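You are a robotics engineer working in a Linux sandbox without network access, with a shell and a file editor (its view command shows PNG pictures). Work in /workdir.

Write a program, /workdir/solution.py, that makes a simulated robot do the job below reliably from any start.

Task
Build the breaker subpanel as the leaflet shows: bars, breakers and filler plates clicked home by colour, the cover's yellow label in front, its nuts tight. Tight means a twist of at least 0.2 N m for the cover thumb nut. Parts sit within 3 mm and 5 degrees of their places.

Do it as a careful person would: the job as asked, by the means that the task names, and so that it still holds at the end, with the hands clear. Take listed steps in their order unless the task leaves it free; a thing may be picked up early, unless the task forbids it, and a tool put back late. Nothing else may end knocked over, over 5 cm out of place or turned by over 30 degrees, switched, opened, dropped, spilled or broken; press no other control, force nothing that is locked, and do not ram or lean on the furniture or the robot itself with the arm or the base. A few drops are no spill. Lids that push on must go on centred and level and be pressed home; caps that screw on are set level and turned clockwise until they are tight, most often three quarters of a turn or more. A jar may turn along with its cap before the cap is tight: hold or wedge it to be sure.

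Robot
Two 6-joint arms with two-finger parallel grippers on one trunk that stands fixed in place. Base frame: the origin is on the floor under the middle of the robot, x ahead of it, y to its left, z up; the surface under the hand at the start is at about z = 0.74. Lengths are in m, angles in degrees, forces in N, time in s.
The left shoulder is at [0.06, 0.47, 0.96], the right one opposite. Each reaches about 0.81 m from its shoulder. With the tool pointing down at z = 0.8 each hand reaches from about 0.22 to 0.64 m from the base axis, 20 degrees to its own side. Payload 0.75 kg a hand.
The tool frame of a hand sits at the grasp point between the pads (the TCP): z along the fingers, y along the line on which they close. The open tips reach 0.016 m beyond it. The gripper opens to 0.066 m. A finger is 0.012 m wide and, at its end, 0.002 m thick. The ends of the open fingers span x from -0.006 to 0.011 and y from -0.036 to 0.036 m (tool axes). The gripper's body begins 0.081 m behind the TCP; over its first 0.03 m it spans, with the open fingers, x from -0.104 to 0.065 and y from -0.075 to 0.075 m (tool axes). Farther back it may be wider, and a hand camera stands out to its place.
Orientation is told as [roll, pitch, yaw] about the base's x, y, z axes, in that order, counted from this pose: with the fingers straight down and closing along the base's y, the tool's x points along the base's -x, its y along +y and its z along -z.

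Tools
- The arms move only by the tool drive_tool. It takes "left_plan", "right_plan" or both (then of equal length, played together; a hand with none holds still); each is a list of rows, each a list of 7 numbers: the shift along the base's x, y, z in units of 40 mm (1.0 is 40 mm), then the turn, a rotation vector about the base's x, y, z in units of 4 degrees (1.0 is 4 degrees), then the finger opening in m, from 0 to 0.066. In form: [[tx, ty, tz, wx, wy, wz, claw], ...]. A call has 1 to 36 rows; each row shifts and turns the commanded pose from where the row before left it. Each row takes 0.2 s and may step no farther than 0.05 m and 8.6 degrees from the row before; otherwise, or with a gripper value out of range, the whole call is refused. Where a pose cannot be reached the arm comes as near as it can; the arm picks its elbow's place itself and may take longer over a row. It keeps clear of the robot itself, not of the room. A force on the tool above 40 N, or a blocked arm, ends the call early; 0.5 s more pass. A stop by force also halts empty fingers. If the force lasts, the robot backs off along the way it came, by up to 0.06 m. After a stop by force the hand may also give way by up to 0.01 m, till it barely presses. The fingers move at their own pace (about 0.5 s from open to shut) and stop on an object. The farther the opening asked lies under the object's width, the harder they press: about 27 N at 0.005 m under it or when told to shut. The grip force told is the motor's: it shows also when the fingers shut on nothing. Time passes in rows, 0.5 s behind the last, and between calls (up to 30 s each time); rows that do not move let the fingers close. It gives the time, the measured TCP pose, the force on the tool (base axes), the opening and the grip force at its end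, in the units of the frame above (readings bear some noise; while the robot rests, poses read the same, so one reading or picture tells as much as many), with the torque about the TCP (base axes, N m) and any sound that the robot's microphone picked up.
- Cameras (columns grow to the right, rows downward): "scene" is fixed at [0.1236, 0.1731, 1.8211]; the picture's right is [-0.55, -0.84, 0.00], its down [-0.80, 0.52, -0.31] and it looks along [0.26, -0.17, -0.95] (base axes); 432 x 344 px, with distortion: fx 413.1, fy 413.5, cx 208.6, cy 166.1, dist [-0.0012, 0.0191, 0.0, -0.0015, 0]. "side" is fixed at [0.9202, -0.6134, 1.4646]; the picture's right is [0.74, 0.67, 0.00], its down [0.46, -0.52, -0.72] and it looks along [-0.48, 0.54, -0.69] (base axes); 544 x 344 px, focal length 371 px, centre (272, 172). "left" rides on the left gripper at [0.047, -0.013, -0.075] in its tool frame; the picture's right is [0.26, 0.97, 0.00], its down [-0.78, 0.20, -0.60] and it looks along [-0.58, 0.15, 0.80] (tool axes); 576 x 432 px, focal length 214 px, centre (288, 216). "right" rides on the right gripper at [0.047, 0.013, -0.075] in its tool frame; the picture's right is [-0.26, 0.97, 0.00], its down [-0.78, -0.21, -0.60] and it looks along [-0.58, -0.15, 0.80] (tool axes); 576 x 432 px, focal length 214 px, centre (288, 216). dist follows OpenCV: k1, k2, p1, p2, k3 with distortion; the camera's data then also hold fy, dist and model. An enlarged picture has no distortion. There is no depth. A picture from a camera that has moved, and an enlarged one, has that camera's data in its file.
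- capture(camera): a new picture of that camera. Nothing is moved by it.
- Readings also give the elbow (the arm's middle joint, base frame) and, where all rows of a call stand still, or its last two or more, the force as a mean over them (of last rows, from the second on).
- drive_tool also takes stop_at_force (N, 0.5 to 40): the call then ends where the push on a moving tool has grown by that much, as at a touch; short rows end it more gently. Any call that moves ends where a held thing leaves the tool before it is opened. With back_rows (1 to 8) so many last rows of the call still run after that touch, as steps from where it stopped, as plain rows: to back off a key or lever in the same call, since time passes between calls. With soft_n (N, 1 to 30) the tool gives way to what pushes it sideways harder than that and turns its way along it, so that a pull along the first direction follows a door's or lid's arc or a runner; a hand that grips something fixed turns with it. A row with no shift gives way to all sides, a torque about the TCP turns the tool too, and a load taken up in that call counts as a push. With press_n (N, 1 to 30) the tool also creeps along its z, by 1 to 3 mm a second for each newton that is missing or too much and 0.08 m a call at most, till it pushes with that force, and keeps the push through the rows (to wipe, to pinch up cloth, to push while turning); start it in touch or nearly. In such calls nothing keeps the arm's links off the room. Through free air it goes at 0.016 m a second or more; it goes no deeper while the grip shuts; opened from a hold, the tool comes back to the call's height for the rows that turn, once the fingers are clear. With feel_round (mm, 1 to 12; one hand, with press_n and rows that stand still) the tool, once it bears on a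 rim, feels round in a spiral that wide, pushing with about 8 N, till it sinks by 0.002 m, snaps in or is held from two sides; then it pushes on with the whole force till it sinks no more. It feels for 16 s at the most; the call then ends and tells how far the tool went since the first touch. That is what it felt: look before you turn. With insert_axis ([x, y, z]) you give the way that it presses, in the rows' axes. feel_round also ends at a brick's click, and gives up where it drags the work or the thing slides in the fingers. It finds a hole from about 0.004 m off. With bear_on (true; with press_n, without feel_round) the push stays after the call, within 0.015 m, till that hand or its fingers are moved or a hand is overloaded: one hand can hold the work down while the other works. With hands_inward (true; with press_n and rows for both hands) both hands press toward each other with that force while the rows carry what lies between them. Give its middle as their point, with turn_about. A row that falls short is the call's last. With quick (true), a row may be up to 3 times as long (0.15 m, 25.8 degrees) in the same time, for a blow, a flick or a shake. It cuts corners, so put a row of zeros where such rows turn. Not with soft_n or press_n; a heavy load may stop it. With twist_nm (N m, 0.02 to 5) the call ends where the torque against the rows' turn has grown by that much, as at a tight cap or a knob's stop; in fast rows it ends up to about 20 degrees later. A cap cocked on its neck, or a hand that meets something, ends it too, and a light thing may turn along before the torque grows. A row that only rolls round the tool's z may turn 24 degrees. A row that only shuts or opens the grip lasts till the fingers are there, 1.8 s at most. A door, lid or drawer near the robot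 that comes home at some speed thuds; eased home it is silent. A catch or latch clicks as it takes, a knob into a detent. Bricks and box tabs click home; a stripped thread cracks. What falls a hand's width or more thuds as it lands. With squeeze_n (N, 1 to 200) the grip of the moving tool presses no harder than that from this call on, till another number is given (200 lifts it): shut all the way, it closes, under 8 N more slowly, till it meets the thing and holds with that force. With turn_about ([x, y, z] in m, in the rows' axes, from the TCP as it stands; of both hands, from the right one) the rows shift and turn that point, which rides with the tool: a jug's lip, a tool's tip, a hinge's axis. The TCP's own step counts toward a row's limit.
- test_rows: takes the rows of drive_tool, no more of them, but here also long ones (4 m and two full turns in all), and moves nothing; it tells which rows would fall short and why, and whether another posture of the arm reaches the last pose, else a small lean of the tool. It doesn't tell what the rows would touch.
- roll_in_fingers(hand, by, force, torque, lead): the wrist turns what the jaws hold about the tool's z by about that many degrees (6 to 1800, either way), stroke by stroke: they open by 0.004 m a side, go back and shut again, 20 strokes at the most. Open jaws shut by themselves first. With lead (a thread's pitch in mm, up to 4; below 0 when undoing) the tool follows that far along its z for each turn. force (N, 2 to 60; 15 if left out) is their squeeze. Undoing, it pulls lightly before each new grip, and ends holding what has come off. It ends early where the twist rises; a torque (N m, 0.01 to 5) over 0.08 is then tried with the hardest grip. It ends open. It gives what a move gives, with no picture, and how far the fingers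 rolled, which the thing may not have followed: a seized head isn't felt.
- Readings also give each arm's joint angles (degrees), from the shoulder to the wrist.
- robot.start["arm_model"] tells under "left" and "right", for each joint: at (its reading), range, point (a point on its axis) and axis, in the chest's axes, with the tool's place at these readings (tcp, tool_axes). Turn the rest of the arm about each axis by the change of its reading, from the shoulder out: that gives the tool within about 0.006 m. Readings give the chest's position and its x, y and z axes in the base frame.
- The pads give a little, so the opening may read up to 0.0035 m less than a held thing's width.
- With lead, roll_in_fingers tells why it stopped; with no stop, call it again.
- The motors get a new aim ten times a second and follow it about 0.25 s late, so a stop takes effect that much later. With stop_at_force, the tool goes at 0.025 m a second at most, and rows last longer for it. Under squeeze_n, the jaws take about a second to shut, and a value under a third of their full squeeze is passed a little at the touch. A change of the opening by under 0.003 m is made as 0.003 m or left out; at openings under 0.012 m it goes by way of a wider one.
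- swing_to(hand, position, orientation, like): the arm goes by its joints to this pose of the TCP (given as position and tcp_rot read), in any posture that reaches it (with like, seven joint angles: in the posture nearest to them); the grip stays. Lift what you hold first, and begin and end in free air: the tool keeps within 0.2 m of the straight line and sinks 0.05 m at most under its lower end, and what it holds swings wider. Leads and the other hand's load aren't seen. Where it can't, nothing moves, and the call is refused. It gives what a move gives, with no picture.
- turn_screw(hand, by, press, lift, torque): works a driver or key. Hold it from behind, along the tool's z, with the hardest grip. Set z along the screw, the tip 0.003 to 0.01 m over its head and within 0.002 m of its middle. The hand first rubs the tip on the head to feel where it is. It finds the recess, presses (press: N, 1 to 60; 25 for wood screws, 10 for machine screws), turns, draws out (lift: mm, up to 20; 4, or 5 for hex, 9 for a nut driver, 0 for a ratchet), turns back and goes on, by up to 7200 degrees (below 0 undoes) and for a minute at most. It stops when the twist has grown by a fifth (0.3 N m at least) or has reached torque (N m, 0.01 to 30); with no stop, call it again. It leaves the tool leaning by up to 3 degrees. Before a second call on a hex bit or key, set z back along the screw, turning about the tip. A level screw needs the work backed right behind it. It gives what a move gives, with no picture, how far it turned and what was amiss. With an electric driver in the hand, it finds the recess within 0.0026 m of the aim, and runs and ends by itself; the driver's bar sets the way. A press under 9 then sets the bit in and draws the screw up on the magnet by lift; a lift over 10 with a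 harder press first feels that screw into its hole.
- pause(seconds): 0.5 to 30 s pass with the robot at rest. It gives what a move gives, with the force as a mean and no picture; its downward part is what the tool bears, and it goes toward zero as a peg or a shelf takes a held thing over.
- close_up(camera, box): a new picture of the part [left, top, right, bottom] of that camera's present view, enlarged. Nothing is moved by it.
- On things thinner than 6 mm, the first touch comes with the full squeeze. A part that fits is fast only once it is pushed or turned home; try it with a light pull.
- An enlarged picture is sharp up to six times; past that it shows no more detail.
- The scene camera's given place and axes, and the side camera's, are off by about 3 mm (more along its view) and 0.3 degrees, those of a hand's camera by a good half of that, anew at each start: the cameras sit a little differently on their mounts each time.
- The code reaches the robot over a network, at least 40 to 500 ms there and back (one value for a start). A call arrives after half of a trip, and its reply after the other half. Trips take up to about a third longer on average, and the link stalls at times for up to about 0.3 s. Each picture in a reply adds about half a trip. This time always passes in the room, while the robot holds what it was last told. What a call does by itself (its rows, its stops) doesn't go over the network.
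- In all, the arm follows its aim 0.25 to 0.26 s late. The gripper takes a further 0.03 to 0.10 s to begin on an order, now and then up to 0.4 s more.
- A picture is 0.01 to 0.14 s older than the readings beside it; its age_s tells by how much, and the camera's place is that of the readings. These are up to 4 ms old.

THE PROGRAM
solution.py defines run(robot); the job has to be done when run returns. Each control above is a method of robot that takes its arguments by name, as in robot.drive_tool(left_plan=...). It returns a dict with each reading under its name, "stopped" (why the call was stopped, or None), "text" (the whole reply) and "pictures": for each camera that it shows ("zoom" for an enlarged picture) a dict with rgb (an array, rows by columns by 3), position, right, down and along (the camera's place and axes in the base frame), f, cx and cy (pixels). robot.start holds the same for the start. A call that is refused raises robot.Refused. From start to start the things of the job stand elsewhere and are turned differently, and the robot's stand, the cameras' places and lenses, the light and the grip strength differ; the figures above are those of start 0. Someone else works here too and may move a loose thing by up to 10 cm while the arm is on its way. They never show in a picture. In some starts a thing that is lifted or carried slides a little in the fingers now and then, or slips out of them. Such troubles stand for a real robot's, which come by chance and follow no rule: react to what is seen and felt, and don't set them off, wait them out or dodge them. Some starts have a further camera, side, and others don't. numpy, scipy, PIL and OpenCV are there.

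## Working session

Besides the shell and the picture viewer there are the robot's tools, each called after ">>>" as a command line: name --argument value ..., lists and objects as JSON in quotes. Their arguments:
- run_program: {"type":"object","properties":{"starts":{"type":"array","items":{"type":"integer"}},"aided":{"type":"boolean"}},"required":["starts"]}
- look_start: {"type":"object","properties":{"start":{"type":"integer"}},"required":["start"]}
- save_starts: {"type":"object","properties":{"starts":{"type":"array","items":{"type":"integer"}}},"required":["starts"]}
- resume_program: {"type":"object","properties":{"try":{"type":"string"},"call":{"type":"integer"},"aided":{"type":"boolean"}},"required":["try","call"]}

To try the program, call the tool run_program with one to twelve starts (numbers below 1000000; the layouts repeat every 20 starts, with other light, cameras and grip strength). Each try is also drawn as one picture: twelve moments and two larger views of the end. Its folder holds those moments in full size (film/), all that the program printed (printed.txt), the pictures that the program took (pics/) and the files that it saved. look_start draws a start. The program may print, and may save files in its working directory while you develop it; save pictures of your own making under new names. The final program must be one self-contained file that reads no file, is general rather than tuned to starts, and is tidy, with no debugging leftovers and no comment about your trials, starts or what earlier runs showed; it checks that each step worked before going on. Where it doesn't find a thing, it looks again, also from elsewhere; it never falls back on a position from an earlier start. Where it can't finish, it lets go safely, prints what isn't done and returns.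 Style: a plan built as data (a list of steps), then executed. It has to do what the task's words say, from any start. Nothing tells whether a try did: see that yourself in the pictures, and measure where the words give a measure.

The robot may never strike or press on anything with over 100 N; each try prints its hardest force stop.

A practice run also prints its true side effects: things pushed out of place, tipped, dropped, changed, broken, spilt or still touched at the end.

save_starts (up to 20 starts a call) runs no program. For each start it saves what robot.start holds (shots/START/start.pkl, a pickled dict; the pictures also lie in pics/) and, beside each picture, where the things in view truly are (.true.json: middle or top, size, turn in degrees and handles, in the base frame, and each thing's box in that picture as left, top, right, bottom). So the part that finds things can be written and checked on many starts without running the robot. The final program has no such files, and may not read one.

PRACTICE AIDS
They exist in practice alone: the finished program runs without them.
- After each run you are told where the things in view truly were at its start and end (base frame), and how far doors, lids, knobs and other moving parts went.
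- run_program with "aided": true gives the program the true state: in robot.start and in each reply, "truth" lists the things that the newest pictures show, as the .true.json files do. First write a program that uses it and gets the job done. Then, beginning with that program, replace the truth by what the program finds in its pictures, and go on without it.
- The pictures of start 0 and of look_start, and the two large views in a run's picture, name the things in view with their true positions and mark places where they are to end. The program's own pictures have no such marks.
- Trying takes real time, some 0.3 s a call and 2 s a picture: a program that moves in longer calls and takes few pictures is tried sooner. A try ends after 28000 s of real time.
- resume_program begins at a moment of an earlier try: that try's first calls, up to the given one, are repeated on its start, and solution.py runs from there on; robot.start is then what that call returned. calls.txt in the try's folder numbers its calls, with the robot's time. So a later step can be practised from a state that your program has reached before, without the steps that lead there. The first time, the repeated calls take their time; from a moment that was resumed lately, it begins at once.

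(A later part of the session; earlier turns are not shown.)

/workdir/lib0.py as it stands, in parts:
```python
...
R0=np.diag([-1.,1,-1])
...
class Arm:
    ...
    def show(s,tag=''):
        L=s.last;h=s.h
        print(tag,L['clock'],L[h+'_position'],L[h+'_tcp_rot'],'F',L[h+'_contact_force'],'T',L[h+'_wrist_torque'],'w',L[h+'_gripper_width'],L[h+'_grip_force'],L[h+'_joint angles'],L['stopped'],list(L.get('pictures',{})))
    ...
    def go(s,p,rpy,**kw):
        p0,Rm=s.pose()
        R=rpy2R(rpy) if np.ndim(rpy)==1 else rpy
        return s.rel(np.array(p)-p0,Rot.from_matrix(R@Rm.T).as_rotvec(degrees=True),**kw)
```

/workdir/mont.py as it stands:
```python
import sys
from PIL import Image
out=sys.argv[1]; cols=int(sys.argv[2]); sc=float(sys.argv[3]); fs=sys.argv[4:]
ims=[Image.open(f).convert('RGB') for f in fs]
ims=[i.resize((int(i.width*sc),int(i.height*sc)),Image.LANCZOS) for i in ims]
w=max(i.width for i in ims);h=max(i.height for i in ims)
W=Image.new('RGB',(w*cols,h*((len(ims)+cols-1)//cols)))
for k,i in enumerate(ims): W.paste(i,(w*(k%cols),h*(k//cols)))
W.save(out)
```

```bash
cd /workdir; cat runs/004*/printed.txt; ls runs/004*/pics
```

```text
/workdir/runs/004_start1 True 2 3.13.15 (main, Aug  5 2026, 12:25:43) [GCC 15.3.0]
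start 0.0 [0.3283, 0.7144, 1.0487] [-1.0, 1.3, 0.2] F [0.7, 1.4, -0.2] T [0.02, -0.03, 0.0] w 0.0661 0.1 [-42.2, 1.8, 0.0, 90.0, -0.2, 89.9, -42.1] None ['scene', 'right', 'left', 'side']
rel 1.4 [0.3788, 0.617, 1.0449] [-0.9, 2.0, 0.0] F [7.8, 3.4, 3.0] T [-0.07, 0.25, -0.06] w 0.0661 0.1 [-24.7, -0.1, 0.0, 93.0, -0.1, 89.3, -24.7] None []
clock: 1.4
left_position: [0.3788, 0.617, 1.0449]
left_tcp_rot: [-0.9, 2.0, 0.0]
left_contact_force: [7.8, 3.4, 3.0]
left_wrist_torque: [-0.07, 0.25, -0.06]
left_gripper_width: 0.0661
left_grip_force: 0.1
left_joint angles: [-24.7, -0.1, 0.0, 93.0, -0.1, 89.3, -24.7]
left_elbow: [0.1141, 0.4951, 1.26]
right_position: [0.3236, -0.1381, 1.0542]
right_tcp_rot: [-0.6, 0.8, 0.3]
right_contact_force: [0.1, 1.4, 2.0]
right_wrist_torque: [-0.1, -0.06, 0.0]
right_gripper_width: 0.0661
right_grip_force: 0.1
right_joint angles: [51.4, 13.4, 0.0, 73.5, 0.3, 94.0, 51.1]
right_elbow: [0.1401, -0.3702, 1.2381]
left joints allow a turn about the tool's z of: [150.0, -200.0]
chest position: [0.0, -0.0001, 0.96]
chest axes: [[1.0, 0.0, 0.0], [0.0, 1.0, 0.0], [0.0, 0.0, 1.0]]
0.9339730739593506
zero 2.3 [0.3787, 0.617, 1.0447] [-0.9, 2.0, 0.1] F [7.6, 3.6, 2.3] T [-0.01, 0.22, -0.02] w 0.0661 0.1 [-24.7, -0.1, 0.0, 93.1, -0.1, 89.2, -24.7] None []
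zero 3.2 [0.3786, 0.6169, 1.0447] [-0.9, 2.0, 0.1] F [7.1, 2.9, 3.3] T [-0.05, 0.21, -0.01] w 0.0661 0.1 [-24.7, -0.1, 0.0, 93.1, -0.1, 89.2, -24.7] None []
zero 4.1 [0.3786, 0.6169, 1.0446] [-0.9, 2.0, 0.1] F [6.7, 3.7, 2.4] T [-0.07, 0.18, -0.01] w 0.0661 0.1 [-24.7, -0.1, 0.0, 93.2, -0.1, 89.2, -24.7] None []
+1mm x 5.0 [0.3785, 0.6168, 1.0447] [-0.9, 2.0, 0.2] F [3.0, 1.1, -1.4] T [0.03, -0.01, -0.01] w 0.0661 0.1 [-24.7, -0.1, 0.0, 93.2, -0.1, 89.2, -24.5] None []
+1mm x 5.8 [0.3786, 0.6167, 1.0448] [-0.9, 2.0, 0.2] F [0.1, 0.6, -2.6] T [0.05, -0.05, -0.01] w 0.0661 0.1 [-24.7, -0.1, 0.0, 93.2, -0.1, 89.2, -24.5] None []
+1mm x 6.7 [0.3795, 0.6163, 1.0462] [-0.8, 1.8, 0.2] F [-4.6, -0.9, -4.6] T [0.12, -0.18, 0.01] w 0.0661 0.0 [-24.6, -0.2, 0.0, 92.9, -0.1, 89.3, -24.4] None []
+1mm x 7.6 [0.3797, 0.6164, 1.0465] [-0.8, 1.8, 0.2] F [-4.7, -2.0, -4.0] T [0.07, -0.12, -0.02] w 0.0661 0.1 [-24.6, -0.2, 0.0, 92.8, -0.1, 89.3, -24.4] None []
+1mm x 8.5 [0.3807, 0.6151, 1.0472] [-0.7, 1.7, 0.2] F [-5.7, -1.9, -4.1] T [0.05, -0.08, 0.0] w 0.0661 0.0 [-24.3, -0.2, 0.0, 92.7, -0.1, 89.3, -24.2] None []
+1mm x 9.5 [0.382, 0.6156, 1.0488] [-0.6, 1.4, 0.2] F [-6.9, -2.7, -3.7] T [0.15, -0.23, 0.0] w 0.0661 0.0 [-24.2, -0.1, 0.0, 92.3, -0.1, 89.4, -24.1] None []
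-1mm x 10.4 [0.3821, 0.6156, 1.0489] [-0.6, 1.4, 0.2] F [-6.7, -2.7, -3.9] T [0.14, -0.18, 0.01] w 0.0661 0.1 [-24.2, -0.1, 0.0, 92.3, -0.1, 89.4, -24.1] None []
-1mm x 11.3 [0.3822, 0.6156, 1.049] [-0.6, 1.4, 0.2] F [-1.8, -1.1, -1.6] T [0.02, -0.04, -0.01] w 0.0661 0.1 [-24.2, -0.1, 0.0, 92.3, -0.1, 89.4, -24.1] None []
-1mm x 12.1 [0.3822, 0.6155, 1.049] [-0.6, 1.4, 0.2] F [0.8, 0.4, 1.1] T [0.02, 0.01, 0.0] w 0.0661 0.0 [-24.2, -0.1, 0.0, 92.3, -0.1, 89.4, -24.1] None []
-1mm x 13.0 [0.3822, 0.6155, 1.049] [-0.6, 1.4, 0.2] F [4.0, 1.2, 1.4] T [0.06, -0.12, 0.01] w 0.0661 0.1 [-24.2, -0.1, 0.0, 92.3, -0.1, 89.4, -24.1] None []
-1mm x 13.9 [0.3821, 0.6155, 1.0489] [-0.6, 1.4, 0.2] F [4.9, 1.5, 2.4] T [0.08, -0.09, 0.01] w 0.0661 0.2 [-24.2, -0.1, 0.0, 92.3, -0.1, 89.4, -24.1] None []
-1mm x 14.7 [0.3815, 0.615, 1.0481] [-0.7, 1.6, 0.2] F [6.4, 2.1, 2.4] T [0.04, -0.03, -0.02] w 0.0661 0.2 [-24.2, -0.1, 0.0, 92.5, 0.0, 89.4, -24.1] None []
-1mm z 15.6 [0.3809, 0.6145, 1.0472] [-0.8, 1.8, 0.2] F [6.7, 2.9, 3.4] T [-0.05, 0.2, 0.0] w 0.0661 0.0 [-24.2, -0.1, 0.0, 92.7, 0.0, 89.4, -24.1] None []
-1mm z 16.6 [0.381, 0.6149, 1.0454] [-0.7, 1.7, 0.2] F [6.6, 2.4, 3.2] T [-0.07, 0.18, 0.0] w 0.0661 0.1 [-24.3, -0.1, 0.0, 93.0, 0.0, 89.1, -24.1] None []
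-1mm z 17.5 [0.3803, 0.6145, 1.0445] [-0.8, 1.8, 0.2] F [7.2, 2.5, 2.0] T [-0.08, 0.19, 0.01] w 0.0661 0.0 [-24.3, -0.1, 0.0, 93.2, 0.0, 89.0, -24.1] None []
-1mm z 18.4 [0.3802, 0.6145, 1.0444] [-0.8, 1.8, 0.2] F [6.8, 2.6, 3.6] T [-0.08, 0.19, 0.02] w 0.0661 0.0 [-24.3, -0.1, 0.0, 93.2, 0.0, 89.0, -24.1] None []
-1mm z 19.3 [0.3806, 0.6148, 1.0436] [-0.7, 1.7, 0.2] F [5.8, 1.8, 2.7] T [-0.02, 0.25, -0.04] w 0.0661 0.1 [-24.3, -0.2, 0.0, 93.4, 0.0, 88.6, -24.1] None []
-1mm z 20.1 [0.3799, 0.6144, 1.0417] [-0.8, 1.8, 0.2] F [6.1, 3.0, 2.6] T [-0.07, 0.27, 0.03] w 0.0661 0.0 [-24.3, -0.2, 0.0, 93.8, 0.0, 88.4, -24.1] None []
+1mm z 21.0 [0.3798, 0.6144, 1.0416] [-0.8, 1.8, 0.2] F [3.8, 1.2, 0.8] T [0.03, 0.02, 0.0] w 0.0661 0.1 [-24.3, -0.2, 0.0, 93.8, 0.0, 88.4, -24.1] None []
+1mm z 21.9 [0.3798, 0.6144, 1.0417] [-0.8, 1.8, 0.2] F [0.9, 1.3, -2.1] T [0.08, -0.19, 0.0] w 0.0661 0.0 [-24.3, -0.2, 0.0, 93.8, 0.0, 88.4, -24.1] None []
+1mm z 22.7 [0.3795, 0.6141, 1.0419] [-0.9, 1.9, 0.2] F [3.2, 1.4, -1.2] T [0.11, -0.22, 0.0] w 0.0661 0.1 [-24.3, -0.2, 0.0, 93.8, 0.0, 88.6, -24.1] None []
+1mm z 23.6 [0.3786, 0.6137, 1.042] [-0.9, 2.1, 0.2] F [-0.4, 0.1, -3.8] T [0.11, -0.2, 0.0] w 0.0661 0.0 [-24.3, -0.2, 0.0, 93.8, 0.0, 88.8, -24.1] None []
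+1mm z 24.5 [0.3786, 0.6137, 1.0422] [-0.9, 2.1, 0.2] F [2.1, 1.1, -2.9] T [0.09, -0.19, 0.02] w 0.0661 0.0 [-24.3, -0.2, 0.0, 93.8, 0.0, 88.8, -24.1] None []
+1mm z 25.4 [0.3781, 0.6135, 1.0429] [-1.0, 2.2, 0.2] F [-1.8, 0.0, -5.0] T [0.08, -0.2, 0.01] w 0.0661 0.1 [-24.3, -0.3, 0.0, 93.7, 0.0, 89.1, -24.1] None []
+1mm y 26.2 [0.3782, 0.6142, 1.0439] [-1.0, 2.2, 0.1] F [-0.7, -0.5, -3.8] T [0.1, -0.16, -0.02] w 0.0661 0.0 [-24.4, -0.3, 0.0, 93.5, 0.0, 89.2, -24.3] None []
+1mm y 27.1 [0.378, 0.6153, 1.0446] [-0.9, 2.1, 0.1] F [-1.3, -1.6, -4.5] T [0.13, -0.18, 0.0] w 0.0661 0.1 [-24.5, -0.3, 0.0, 93.3, 0.0, 89.3, -24.4] None []
+1mm y 28.0 [0.3776, 0.6158, 1.0456] [-0.9, 2.1, 0.1] F [-1.3, 0.0, -3.0] T [0.05, -0.14, 0.0] w 0.0661 0.0 [-24.7, -0.3, 0.0, 93.2, 0.0, 89.4, -24.6] None []
+1mm y 28.9 [0.3775, 0.6173, 1.0462] [-0.9, 2.0, 0.2] F [-1.8, -1.7, -3.2] T [0.04, -0.05, -0.02] w 0.0661 0.1 [-24.9, -0.3, 0.0, 93.1, 0.0, 89.4, -24.8] None []
+1mm y 29.7 [0.3776, 0.6174, 1.0464] [-0.9, 1.9, 0.2] F [-2.9, -2.2, -3.0] T [0.04, -0.02, 0.02] w 0.0661 0.0 [-24.9, -0.3, 0.0, 93.1, 0.0, 89.4, -24.8] None []
+1mm y 30.6 [0.3769, 0.6192, 1.0465] [-0.9, 1.9, 0.2] F [-2.2, -2.0, -2.9] T [0.03, 0.01, 0.01] w 0.0661 0.1 [-25.2, -0.3, 0.0, 93.0, 0.0, 89.4, -25.1] None []
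-1mm y 31.5 [0.377, 0.6192, 1.0466] [-0.9, 1.9, 0.2] F [-2.5, -0.9, -2.5] T [0.03, 0.01, -0.02] w 0.0661 0.2 [-25.2, -0.3, 0.0, 93.0, 0.0, 89.4, -25.1] None []
-1mm y 32.4 [0.3771, 0.6192, 1.0467] [-0.9, 1.9, 0.2] F [1.8, 2.2, 0.0] T [-0.08, 0.21, -0.03] w 0.0661 0.1 [-25.2, -0.3, 0.0, 93.0, 0.0, 89.4, -25.1] None []
-1mm y 33.2 [0.3771, 0.6192, 1.0468] [-0.8, 1.8, 0.2] F [0.7, 0.3, 0.3] T [-0.07, 0.12, -0.01] w 0.0661 0.1 [-25.2, -0.3, 0.0, 93.0, 0.0, 89.4, -25.0] None []
-1mm y 34.1 [0.3777, 0.6179, 1.0468] [-0.8, 1.8, 0.2] F [2.3, 1.3, 0.9] T [-0.09, 0.18, -0.07] w 0.0661 0.1 [-25.0, -0.3, 0.0, 93.0, 0.0, 89.4, -24.8] None []
-1mm y 34.9 [0.3784, 0.6166, 1.0467] [-0.8, 1.8, 0.2] F [2.6, 0.9, 0.8] T [-0.06, 0.18, -0.01] w 0.0661 0.0 [-24.7, -0.3, 0.0, 93.0, 0.0, 89.4, -24.6] None []
-1mm y 35.8 [0.3785, 0.6164, 1.0467] [-0.8, 1.8, 0.2] F [3.7, 1.5, 0.5] T [-0.05, 0.16, -0.02] w 0.0661 0.0 [-24.7, -0.3, 0.0, 93.0, 0.0, 89.4, -24.5] None []
21.54595637321472
go 40.0 [0.5303, 0.1826, 1.0044] [0.9, 0.5, 0.0] F [-1.3, 1.4, 0.7] T [-0.04, 0.08, -0.01] w 0.0661 0.0 [31.6, 54.0, 0.0, 13.2, -0.5, 113.7, 31.4] None []
go 40.9 [0.5312, 0.182, 1.0044] [0.8, 0.3, 0.1] F [1.2, 0.3, 0.0] T [0.09, 0.21, -0.03] w 0.0661 0.0 [31.6, 54.6, 0.0, 12.0, -0.6, 114.0, 31.5] None []
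go 41.7 [0.5304, 0.1812, 1.0029] [0.9, 0.4, 0.1] F [1.1, 1.1, -0.2] T [0.08, 0.27, -0.03] w 0.0661 0.1 [31.7, 54.8, 0.0, 11.9, -0.6, 114.1, 31.6] None []
taken
25.47369694709778
000_left.json
000_left.png
000_right.json
000_right.png
000_scene.json
000_scene.png
000_side.json
000_side.png
051_left.json
051_left.png
```

```bash
cd /workdir; cat >> lib0.py <<'E'
def lookat(target,dist,elev,az,hand='left'):
    """TCP pose that puts the camera at dist from target, looking along az/elev"""
    sg=-1 if hand=='left' else 1
    cpos=np.array([0.047,0.013*sg,-0.075])
    al=np.array([-0.58,-0.15*sg,0.80]);al/=np.linalg.norm(al)
    tilt=(90-elev)-36.9
    R=Rot.from_euler('z',az+15*sg,degrees=True).as_matrix()@Rot.from_rotvec(-tilt*np.array([np.sin(np.radians(15*sg)),np.cos(np.radians(15*sg)),0]),degrees=True).as_matrix()@R0
    d=R@al
    return np.array(target)-d*dist-R@cpos,R
def proj(p,X):
    d=np.atleast_2d(X)-p['position']
    z=d@p['along']
    return np.stack([p['cx']+p['f']*(d@p['right'])/z,p['cy']+p['f']*(d@p['down'])/z],-1)
LOG=[]
def snap(robot,arm,cam,X=None,zoom=None,tag=''):
    if X is None:
        p=robot.capture(camera=cam)['pictures'][cam]
        arm.pic=p
    else:
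        u,v=proj(arm.pic,X)[0];h,w=arm.pic['rgb'].shape[:2]
        w/=2*zoom;h/=2*zoom
        u=np.clip(u,w,arm.pic['rgb'].shape[1]-w);v=np.clip(v,h,arm.pic['rgb'].shape[0]-h)
        p=robot.close_up(camera=cam,box=[int(u-w),int(v-h),int(u+w),int(v+h)])['pictures']['zoom']
    LOG.append((tag,p,{k:v for k,v in arm.last.items() if k not in('pictures','text')}))
    pickle.dump(LOG,open('log.pkl','wb'))
    return p
E
cat > solution.py <<'E'
import sys;sys.path.insert(0,'/workdir')
from lib0 import *
def run(robot):
    a=Arm(robot,'left');b=Arm(robot,'right')
    b.go([0.25,-0.4,1.05],[0,0,0])
    C=np.array([0.485,0.1,0.78])
    p,R=lookat(C,0.26,80,0);a.go(p,R,tail=1);a.show()
    snap(robot,a,'left')
    snap(robot,a,'left',C,2.2)
    for d in ([0.04,0.09,0],[0.04,-0.09,0],[-0.05,0.09,0],[-0.05,-0.09,0]):
        snap(robot,a,'left',C+d,4)
    p,R=lookat(C,0.24,45,-20);a.go(p,R,tail=1);a.show()
    snap(robot,a,'left')
    snap(robot,a,'left',C,2.2)
    for d in ([0.04,0.09,0],[0.04,-0.09,0],[-0.05,0.09,0],[-0.05,-0.09,0]):
        snap(robot,a,'left',C+d,4)
    C=np.array([0.336,0.39,0.79])
    p,R=lookat(C,0.22,40,-35);p[2]=max(p[2],0.87);a.go([0.25,0.45,1.0],R);a.go(p,R,tail=1);a.show()
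    snap(robot,a,'left')
    snap(robot,a,'left',C,2.2)
    snap(robot,a,'left',[0.336,0.332,0.79],4)
    snap(robot,a,'left',[0.336,0.47,0.79],4)
    snap(robot,a,'left',[0.548,0.349,0.77],6)
    snap(robot,a,'left',[0.32,0.205,0.76],4)
E
```

```text
(no output)
```

>>> run_program --starts '[8]'

```text
start 8: the program ran to its end; ended at 20 s after 23 calls; force stops 0; side effects: none; picture: runs/005_start8/film.png
truly, at the start (base frame, m): panel cover middle [0.485, -0.215, 0.773], turned -90.0 degrees; twenty amp breaker middle [0.448, 0.35, 0.786], turned -90.0 degrees; twenty amp breaker middle [0.56, 0.41, 0.786], turned -90.0 degrees; thirty amp breaker middle [0.336, 0.47, 0.786], turned -90.0 degrees; fifteen amp breaker middle [0.56, 0.29, 0.786], turned -90.0 degrees; fifteen amp breaker middle [0.56, 0.47, 0.786], turned -90.0 degrees; twenty amp breaker middle [0.336, 0.41, 0.786], turned -90.0 degrees; fifteen amp breaker middle [0.448, 0.41, 0.786], turned -90.0 degrees; thirty amp breaker middle [0.548, 0.349, 0.764], turned 38.0 degrees; twenty amp breaker middle [0.448, 0.47, 0.786], turned -90.0 degrees; fifteen amp breaker middle [0.448, 0.29, 0.786], turned -90.0 degrees; main breaker middle [0.336, 0.332, 0.786], turned -90.0 degrees; neutral bar middle [0.32, 0.205, 0.76], turned 0.0 degrees; ground bar middle [0.32, 0.06, 0.76], turned 0.0 degrees; cover thumb nut middle [0.317, -0.055, 0.759], turned -90.0 degrees; cover thumb nut middle [0.3, -0.107, 0.759], turned 139.0 degrees
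truly, at the end (base frame, m): panel cover middle [0.485, -0.215, 0.773], turned -90.0 degrees; twenty amp breaker middle [0.448, 0.35, 0.786], turned -90.0 degrees; twenty amp breaker middle [0.56, 0.41, 0.786], turned -90.0 degrees; thirty amp breaker middle [0.336, 0.47, 0.786], turned -90.0 degrees; fifteen amp breaker middle [0.56, 0.29, 0.786], turned -90.0 degrees; fifteen amp breaker middle [0.56, 0.47, 0.786], turned -90.0 degrees; twenty amp breaker middle [0.336, 0.41, 0.786], turned -90.0 degrees; fifteen amp breaker middle [0.448, 0.41, 0.786], turned -90.0 degrees; thirty amp breaker middle [0.548, 0.349, 0.764], turned 38.0 degrees; twenty amp breaker middle [0.448, 0.47, 0.786], turned -90.0 degrees; fifteen amp breaker middle [0.448, 0.29, 0.786], turned -90.0 degrees; main breaker middle [0.336, 0.332, 0.786], turned -90.0 degrees; neutral bar middle [0.32, 0.205, 0.76], turned 0.0 degrees; ground bar middle [0.32, 0.06, 0.76], turned 0.0 degrees; cover thumb nut middle [0.317, -0.055, 0.759], turned -90.0 degrees; cover thumb nut middle [0.3, -0.107, 0.759], turned 139.0 degrees
 5.7 [0.437, 0.1181, 0.9509] [-6.3, 24.1, -14.7] F [-8.6, 6.0, -1.3] T [-0.06, -0.17, 0.11] w 0.0659 0.1 [37.3, 58.8, 0.0, 18.2, 17.7, 122.0, 30.8] None []
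 10.3 [0.3804, 0.139, 0.8769] [1.9, -6.7, -35.2] F [6.9, -8.1, -2.2] T [0.1, 0.24, 0.08] w 0.0659 0.1 [47.4, 23.1, 0.0, 94.2, -3.9, 56.7, 14.2] None []
 17.8 [0.2489, 0.4521, 0.8734] [3.2, -12.8, -50.5] F [0.6, 0.5, 4.6] T [0.0, 0.26, -0.04] w 0.0659 0.0 [-3.5, -26.8, 0.0, 155.4, 12.6, 42.0, -62.4] None []
```

```bash
cd /workdir; cat runs/005*/printed.txt; ls runs/005*/pics/*png; cd runs/005*; F=$(ls pics/*.png | grep -v 000_); python3 ../../mont.py ../../v/m.png 3 1 $(echo "$F" | head -6);  python3 ../../mont.py ../../v/m2.png 3 1 $(echo "$F" | sed -n 7,12p); python3 ../../mont.py ../../v/m3.png 3 1 $(echo "$F" | sed -n 13,18p)
```

```text
 5.7 [0.437, 0.1181, 0.9509] [-6.3, 24.1, -14.7] F [-8.6, 6.0, -1.3] T [-0.06, -0.17, 0.11] w 0.0659 0.1 [37.3, 58.8, 0.0, 18.2, 17.7, 122.0, 30.8] None []
 10.3 [0.3804, 0.139, 0.8769] [1.9, -6.7, -35.2] F [6.9, -8.1, -2.2] T [0.1, 0.24, 0.08] w 0.0659 0.1 [47.4, 23.1, 0.0, 94.2, -3.9, 56.7, 14.2] None []
 17.8 [0.2489, 0.4521, 0.8734] [3.2, -12.8, -50.5] F [0.6, 0.5, 4.6] T [0.0, 0.26, -0.04] w 0.0659 0.0 [-3.5, -26.8, 0.0, 155.4, 12.6, 42.0, -62.4] None []
runs/005_start8/pics/000_left.png
runs/005_start8/pics/000_right.png
runs/005_start8/pics/000_scene.png
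runs/005_start8/pics/000_side.png
runs/005_start8/pics/004_left.png
runs/005_start8/pics/005_zoom.png
runs/005_start8/pics/006_zoom.png
runs/005_start8/pics/007_zoom.png
runs/005_start8/pics/008_zoom.png
runs/005_start8/pics/009_zoom.png
runs/005_start8/pics/011_left.png
runs/005_start8/pics/012_zoom.png
runs/005_start8/pics/014_zoom.png
runs/005_start8/pics/015_zoom.png
runs/005_start8/pics/016_zoom.png
runs/005_start8/pics/017_zoom.png
runs/005_start8/pics/021_left.png
runs/005_start8/pics/022_zoom.png
runs/005_start8/pics/023_zoom.png
runs/005_start8/pics/024_zoom.png
runs/005_start8/pics/025_zoom.png
runs/005_start8/pics/026_zoom.png
```

View /workdir/v/m.png

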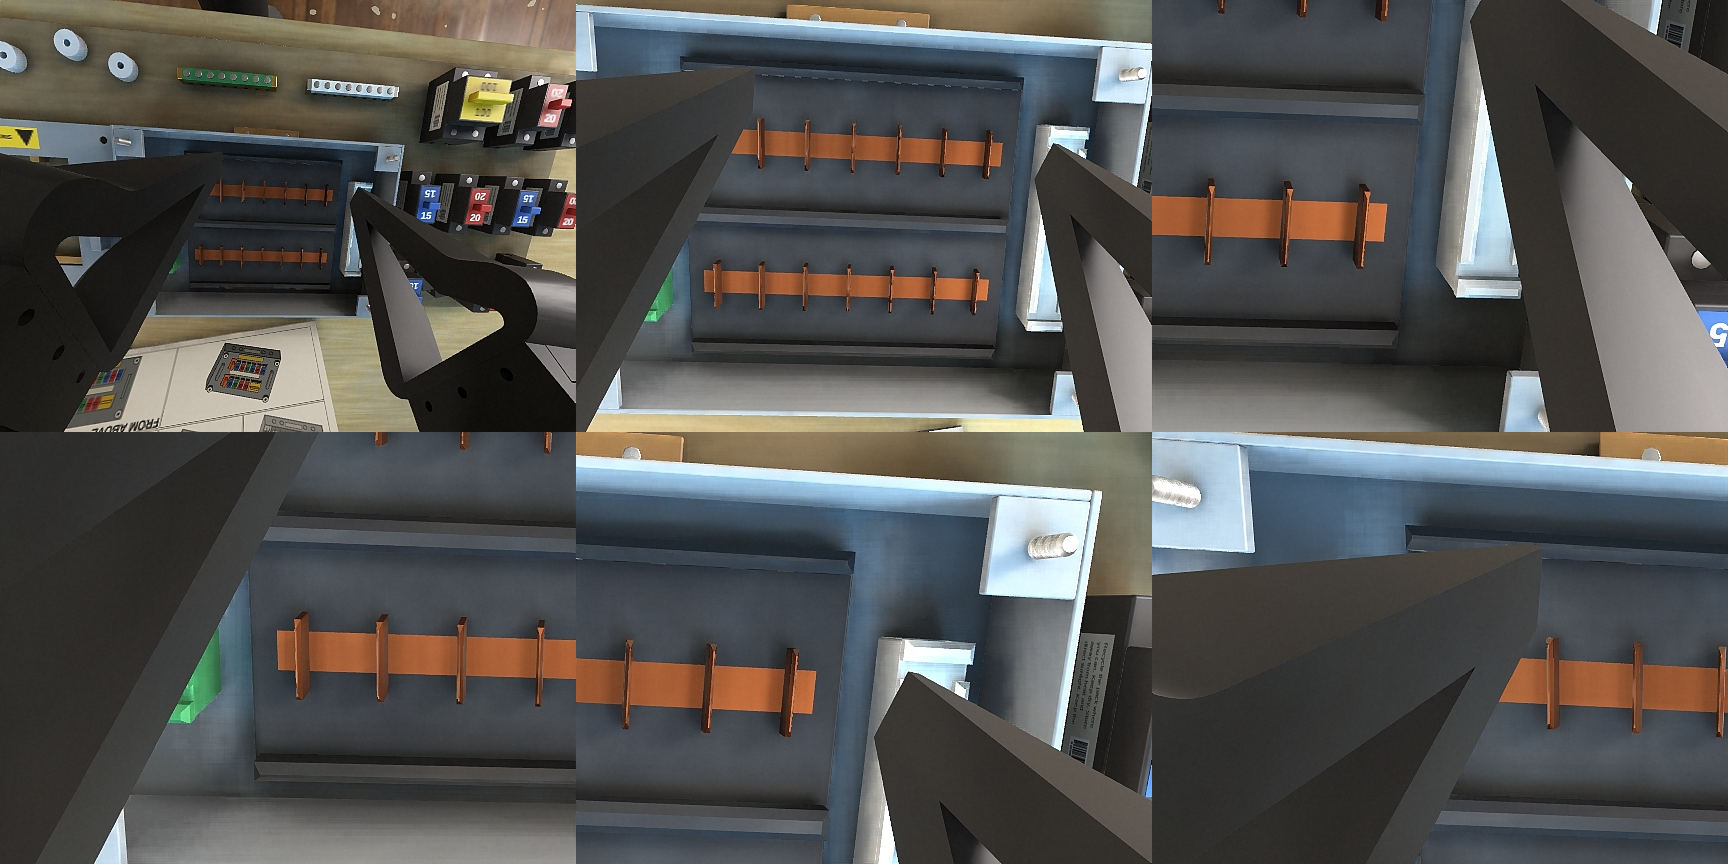

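View /workdir/v/m2.png

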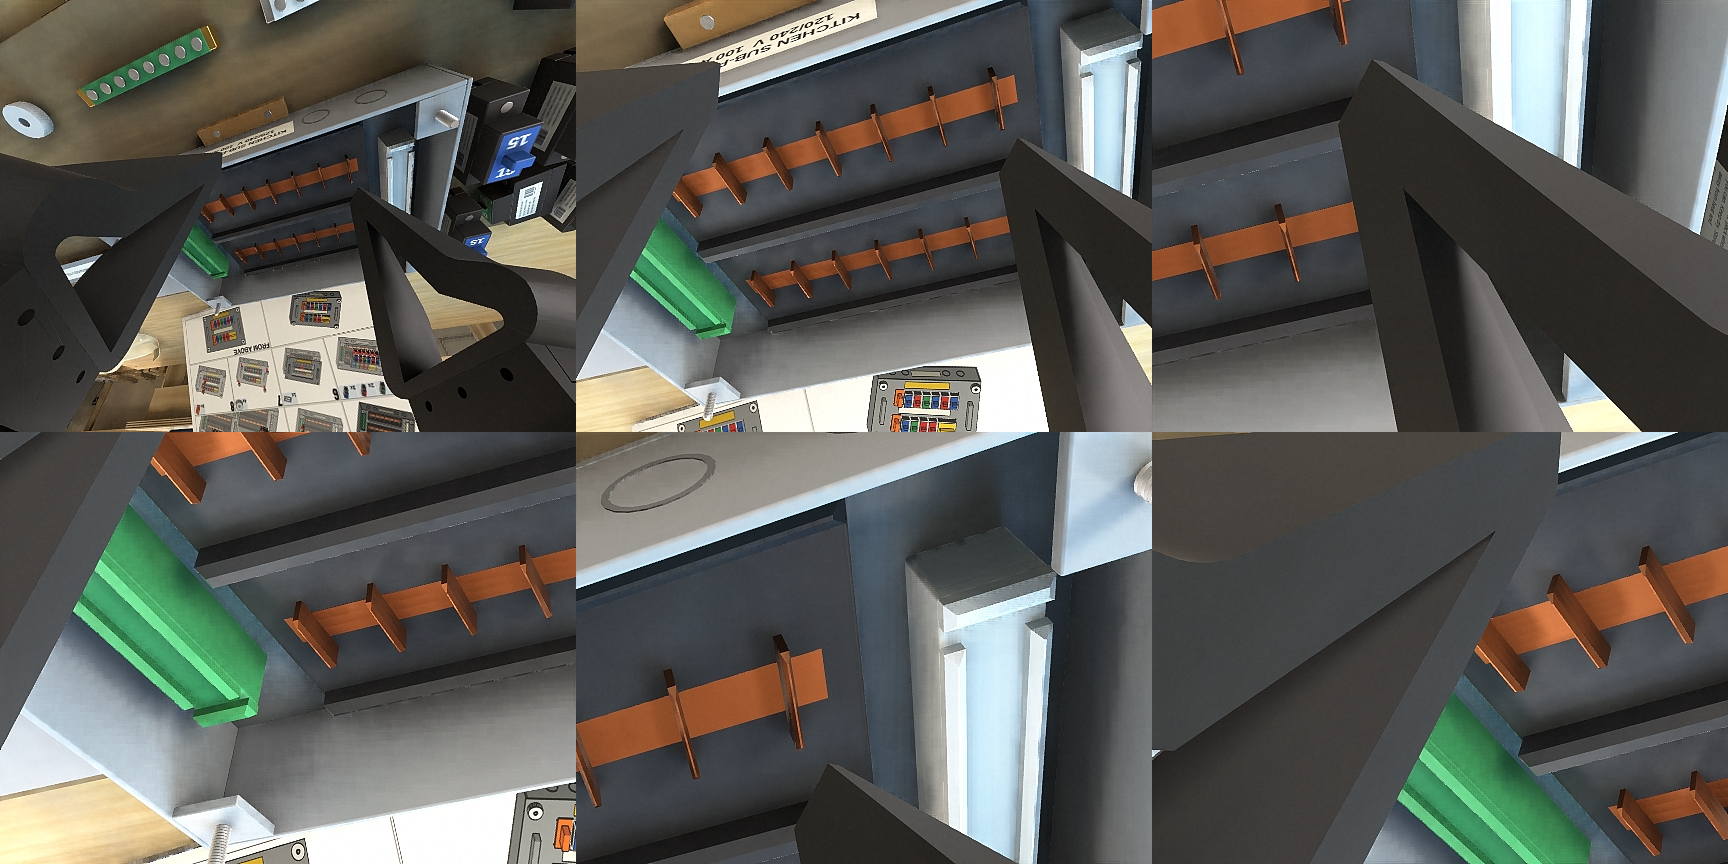

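View /workdir/v/m3.png

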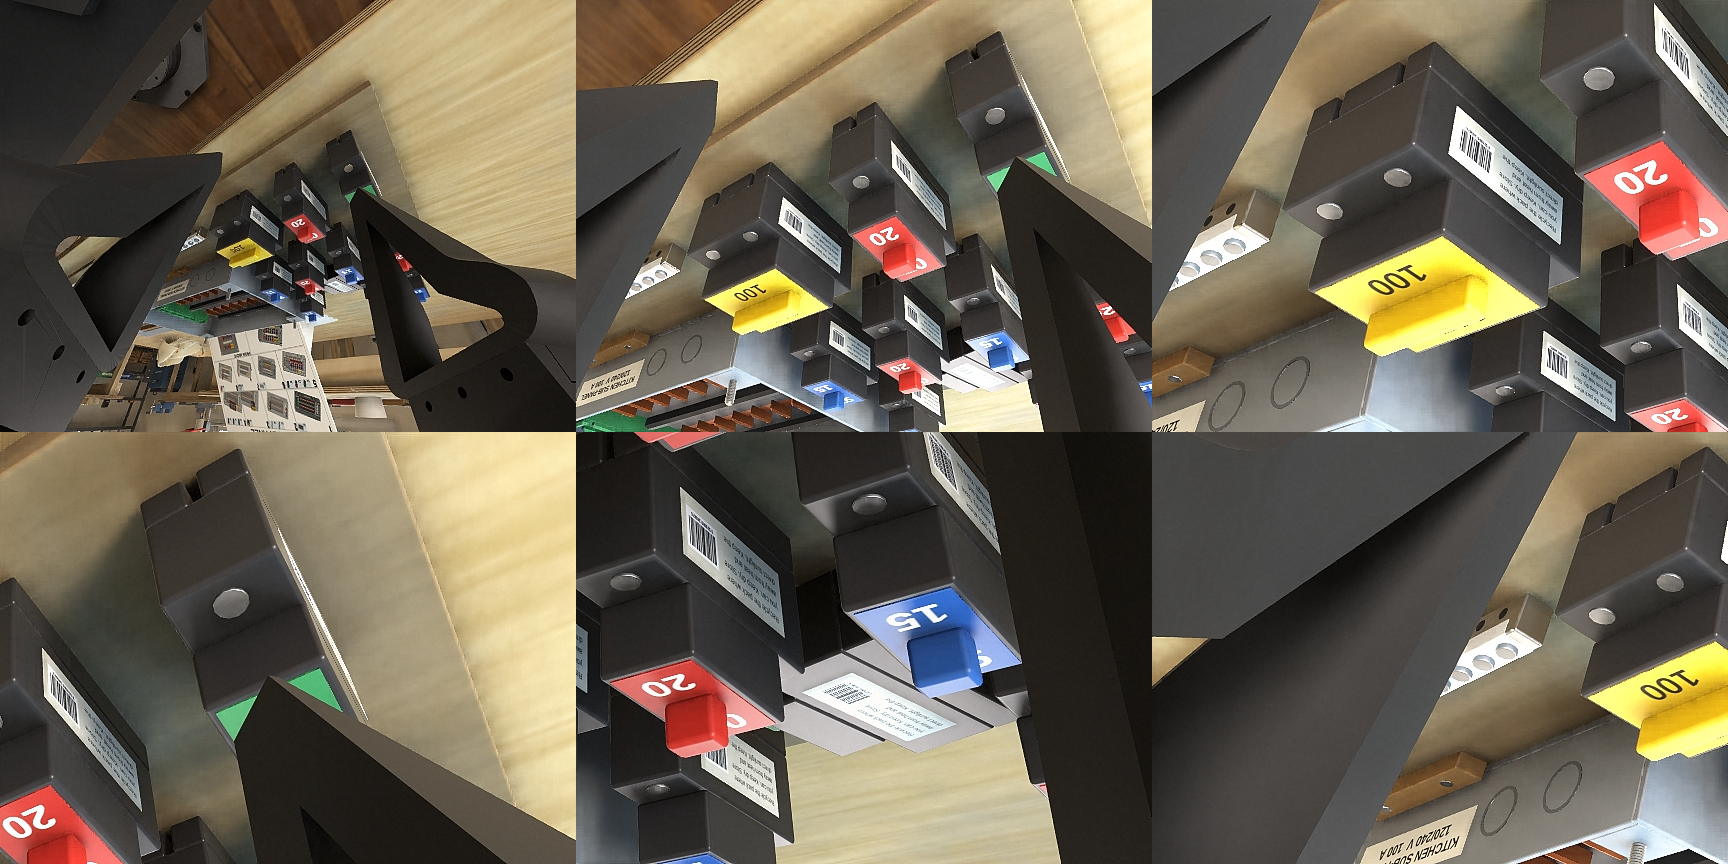

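```bash
cd /workdir; cat > solution.py <<'E'
import sys;sys.path.insert(0,'/workdir')
from lib0 import *
def run(robot):
    a=Arm(robot,'left');b=Arm(robot,'right')
    b.go([0.25,-0.4,1.05],[0,0,0],tail=2)
    a.go([0.52,0.18,0.97],[0,-25,-15],tail=1);a.show()
    p=snap(robot,a,'left')
    a.go([0.25,0.45,1.0],[0,0,0])
    C=np.array([0.485,-0.215,0.77])
    p,R=lookat(C,0.30,70,0,'right');b.go(p,R,tail=1);b.show()
    snap(robot,b,'right')
    snap(robot,b,'right',C,2)
    snap(robot,b,'right',[0.32,-0.31,0.76],4)
    C=np.array([0.32,-0.31,0.76])
    p,R=lookat(C,0.17,50,30,'right');b.go(p,R,tail=1);b.show()
    snap(robot,b,'right')
    snap(robot,b,'right',C,3)
    snap(robot,b,'right',[0.317,-0.2,0.76],4)
    p,R=lookat(C,0.17,40,90,'right');b.go(p,R,tail=1);b.show()
    snap(robot,b,'right')
    snap(robot,b,'right',C,3)
    snap(robot,b,'right',[0.45,-0.33,0.77],3)
    for cam in('scene','side'):
        snap(robot,b,cam)
        snap(robot,b,cam,[0.485,-0.215,0.77],4)
        snap(robot,b,cam,[0.32,-0.31,0.77],6)
E
```

```text
(no output)
```

>>> run_program --starts '[8]'

```text
start 8: the program ran to its end; ended at 24 s after 22 calls; force stops 0; side effects: none; picture: runs/006_start8/film.png
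truly, at the start (base frame, m): panel cover middle [0.485, -0.215, 0.773], turned -90.0 degrees; twenty amp breaker middle [0.448, 0.35, 0.786], turned -90.0 degrees; twenty amp breaker middle [0.56, 0.41, 0.786], turned -90.0 degrees; thirty amp breaker middle [0.336, 0.47, 0.786], turned -90.0 degrees; fifteen amp breaker middle [0.56, 0.29, 0.786], turned -90.0 degrees; fifteen amp breaker middle [0.56, 0.47, 0.786], turned -90.0 degrees; twenty amp breaker middle [0.336, 0.41, 0.786], turned -90.0 degrees; fifteen amp breaker middle [0.448, 0.41, 0.786], turned -90.0 degrees; thirty amp breaker middle [0.548, 0.349, 0.764], turned 38.0 degrees; twenty amp breaker middle [0.448, 0.47, 0.786], turned -90.0 degrees; fifteen amp breaker middle [0.448, 0.29, 0.786], turned -90.0 degrees; main breaker middle [0.336, 0.332, 0.786], turned -90.0 degrees; neutral bar middle [0.32, 0.205, 0.76], turned 0.0 degrees; ground bar middle [0.32, 0.06, 0.76], turned 0.0 degrees; cover thumb nut middle [0.317, -0.055, 0.759], turned -90.0 degrees; cover thumb nut middle [0.3, -0.107, 0.759], turned 139.0 degrees
truly, at the end (base frame, m): panel cover middle [0.485, -0.215, 0.773], turned -90.0 degrees; twenty amp breaker middle [0.448, 0.35, 0.786], turned -90.0 degrees; twenty amp breaker middle [0.56, 0.41, 0.786], turned -90.0 degrees; thirty amp breaker middle [0.336, 0.47, 0.786], turned -90.0 degrees; fifteen amp breaker middle [0.56, 0.29, 0.786], turned -90.0 degrees; fifteen amp breaker middle [0.56, 0.47, 0.786], turned -90.0 degrees; twenty amp breaker middle [0.336, 0.41, 0.786], turned -90.0 degrees; fifteen amp breaker middle [0.448, 0.41, 0.786], turned -90.0 degrees; thirty amp breaker middle [0.548, 0.349, 0.764], turned 38.0 degrees; twenty amp breaker middle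 [0.448, 0.47, 0.786], turned -90.0 degrees; fifteen amp breaker middle [0.448, 0.29, 0.786], turned -90.0 degrees; main breaker middle [0.336, 0.332, 0.786], turned -90.0 degrees; neutral bar middle [0.32, 0.205, 0.76], turned 0.0 degrees; ground bar middle [0.32, 0.06, 0.76], turned 0.0 degrees; cover thumb nut middle [0.317, -0.055, 0.759], turned -90.0 degrees; cover thumb nut middle [0.3, -0.107, 0.759], turned 139.0 degrees
 6.2 [0.5168, 0.183, 0.9662] [-0.3, -24.0, -14.9] F [-7.5, 4.8, -1.1] T [0.11, 0.21, 0.09] w 0.0659 0.0 [35.0, 22.4, 0.0, 80.3, -9.5, 54.9, 23.9] None []
 12.7 [0.4032, -0.2198, 0.9644] [4.5, 16.5, 15.1] F [-8.3, -4.1, -1.4] T [0.01, -0.17, -0.02] w 0.0659 0.0 [31.9, 24.4, 0.0, 75.9, 9.1, 94.3, 16.9] None []
 16.4 [0.2695, -0.3362, 0.8188] [0.0, -2.6, 45.2] F [4.8, 2.5, -3.7] T [-0.06, 0.13, -0.02] w 0.0659 0.0 [32.1, 0.4, 0.0, 143.2, 1.1, 34.0, -14.0] None []
 20.4 [0.3207, -0.3769, 0.8085] [-3.1, -13.7, 105.7] F [-4.7, -0.3, 1.5] T [-0.06, -0.18, -0.01] w 0.0659 0.1 [9.7, 7.4, 0.0, 138.2, 24.5, 35.2, -115.9] None []
```

```bash
cd /workdir; cd runs/006*; F=$(ls pics/*.png | grep -v 000_); python3 ../../mont.py ../../v/m.png 3 1 $(echo "$F" | head -9);  python3 ../../mont.py ../../v/m2.png 3 1 $(echo "$F" | sed -n '10p;12,13p;15,16p')
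```

```text
(no output)
```

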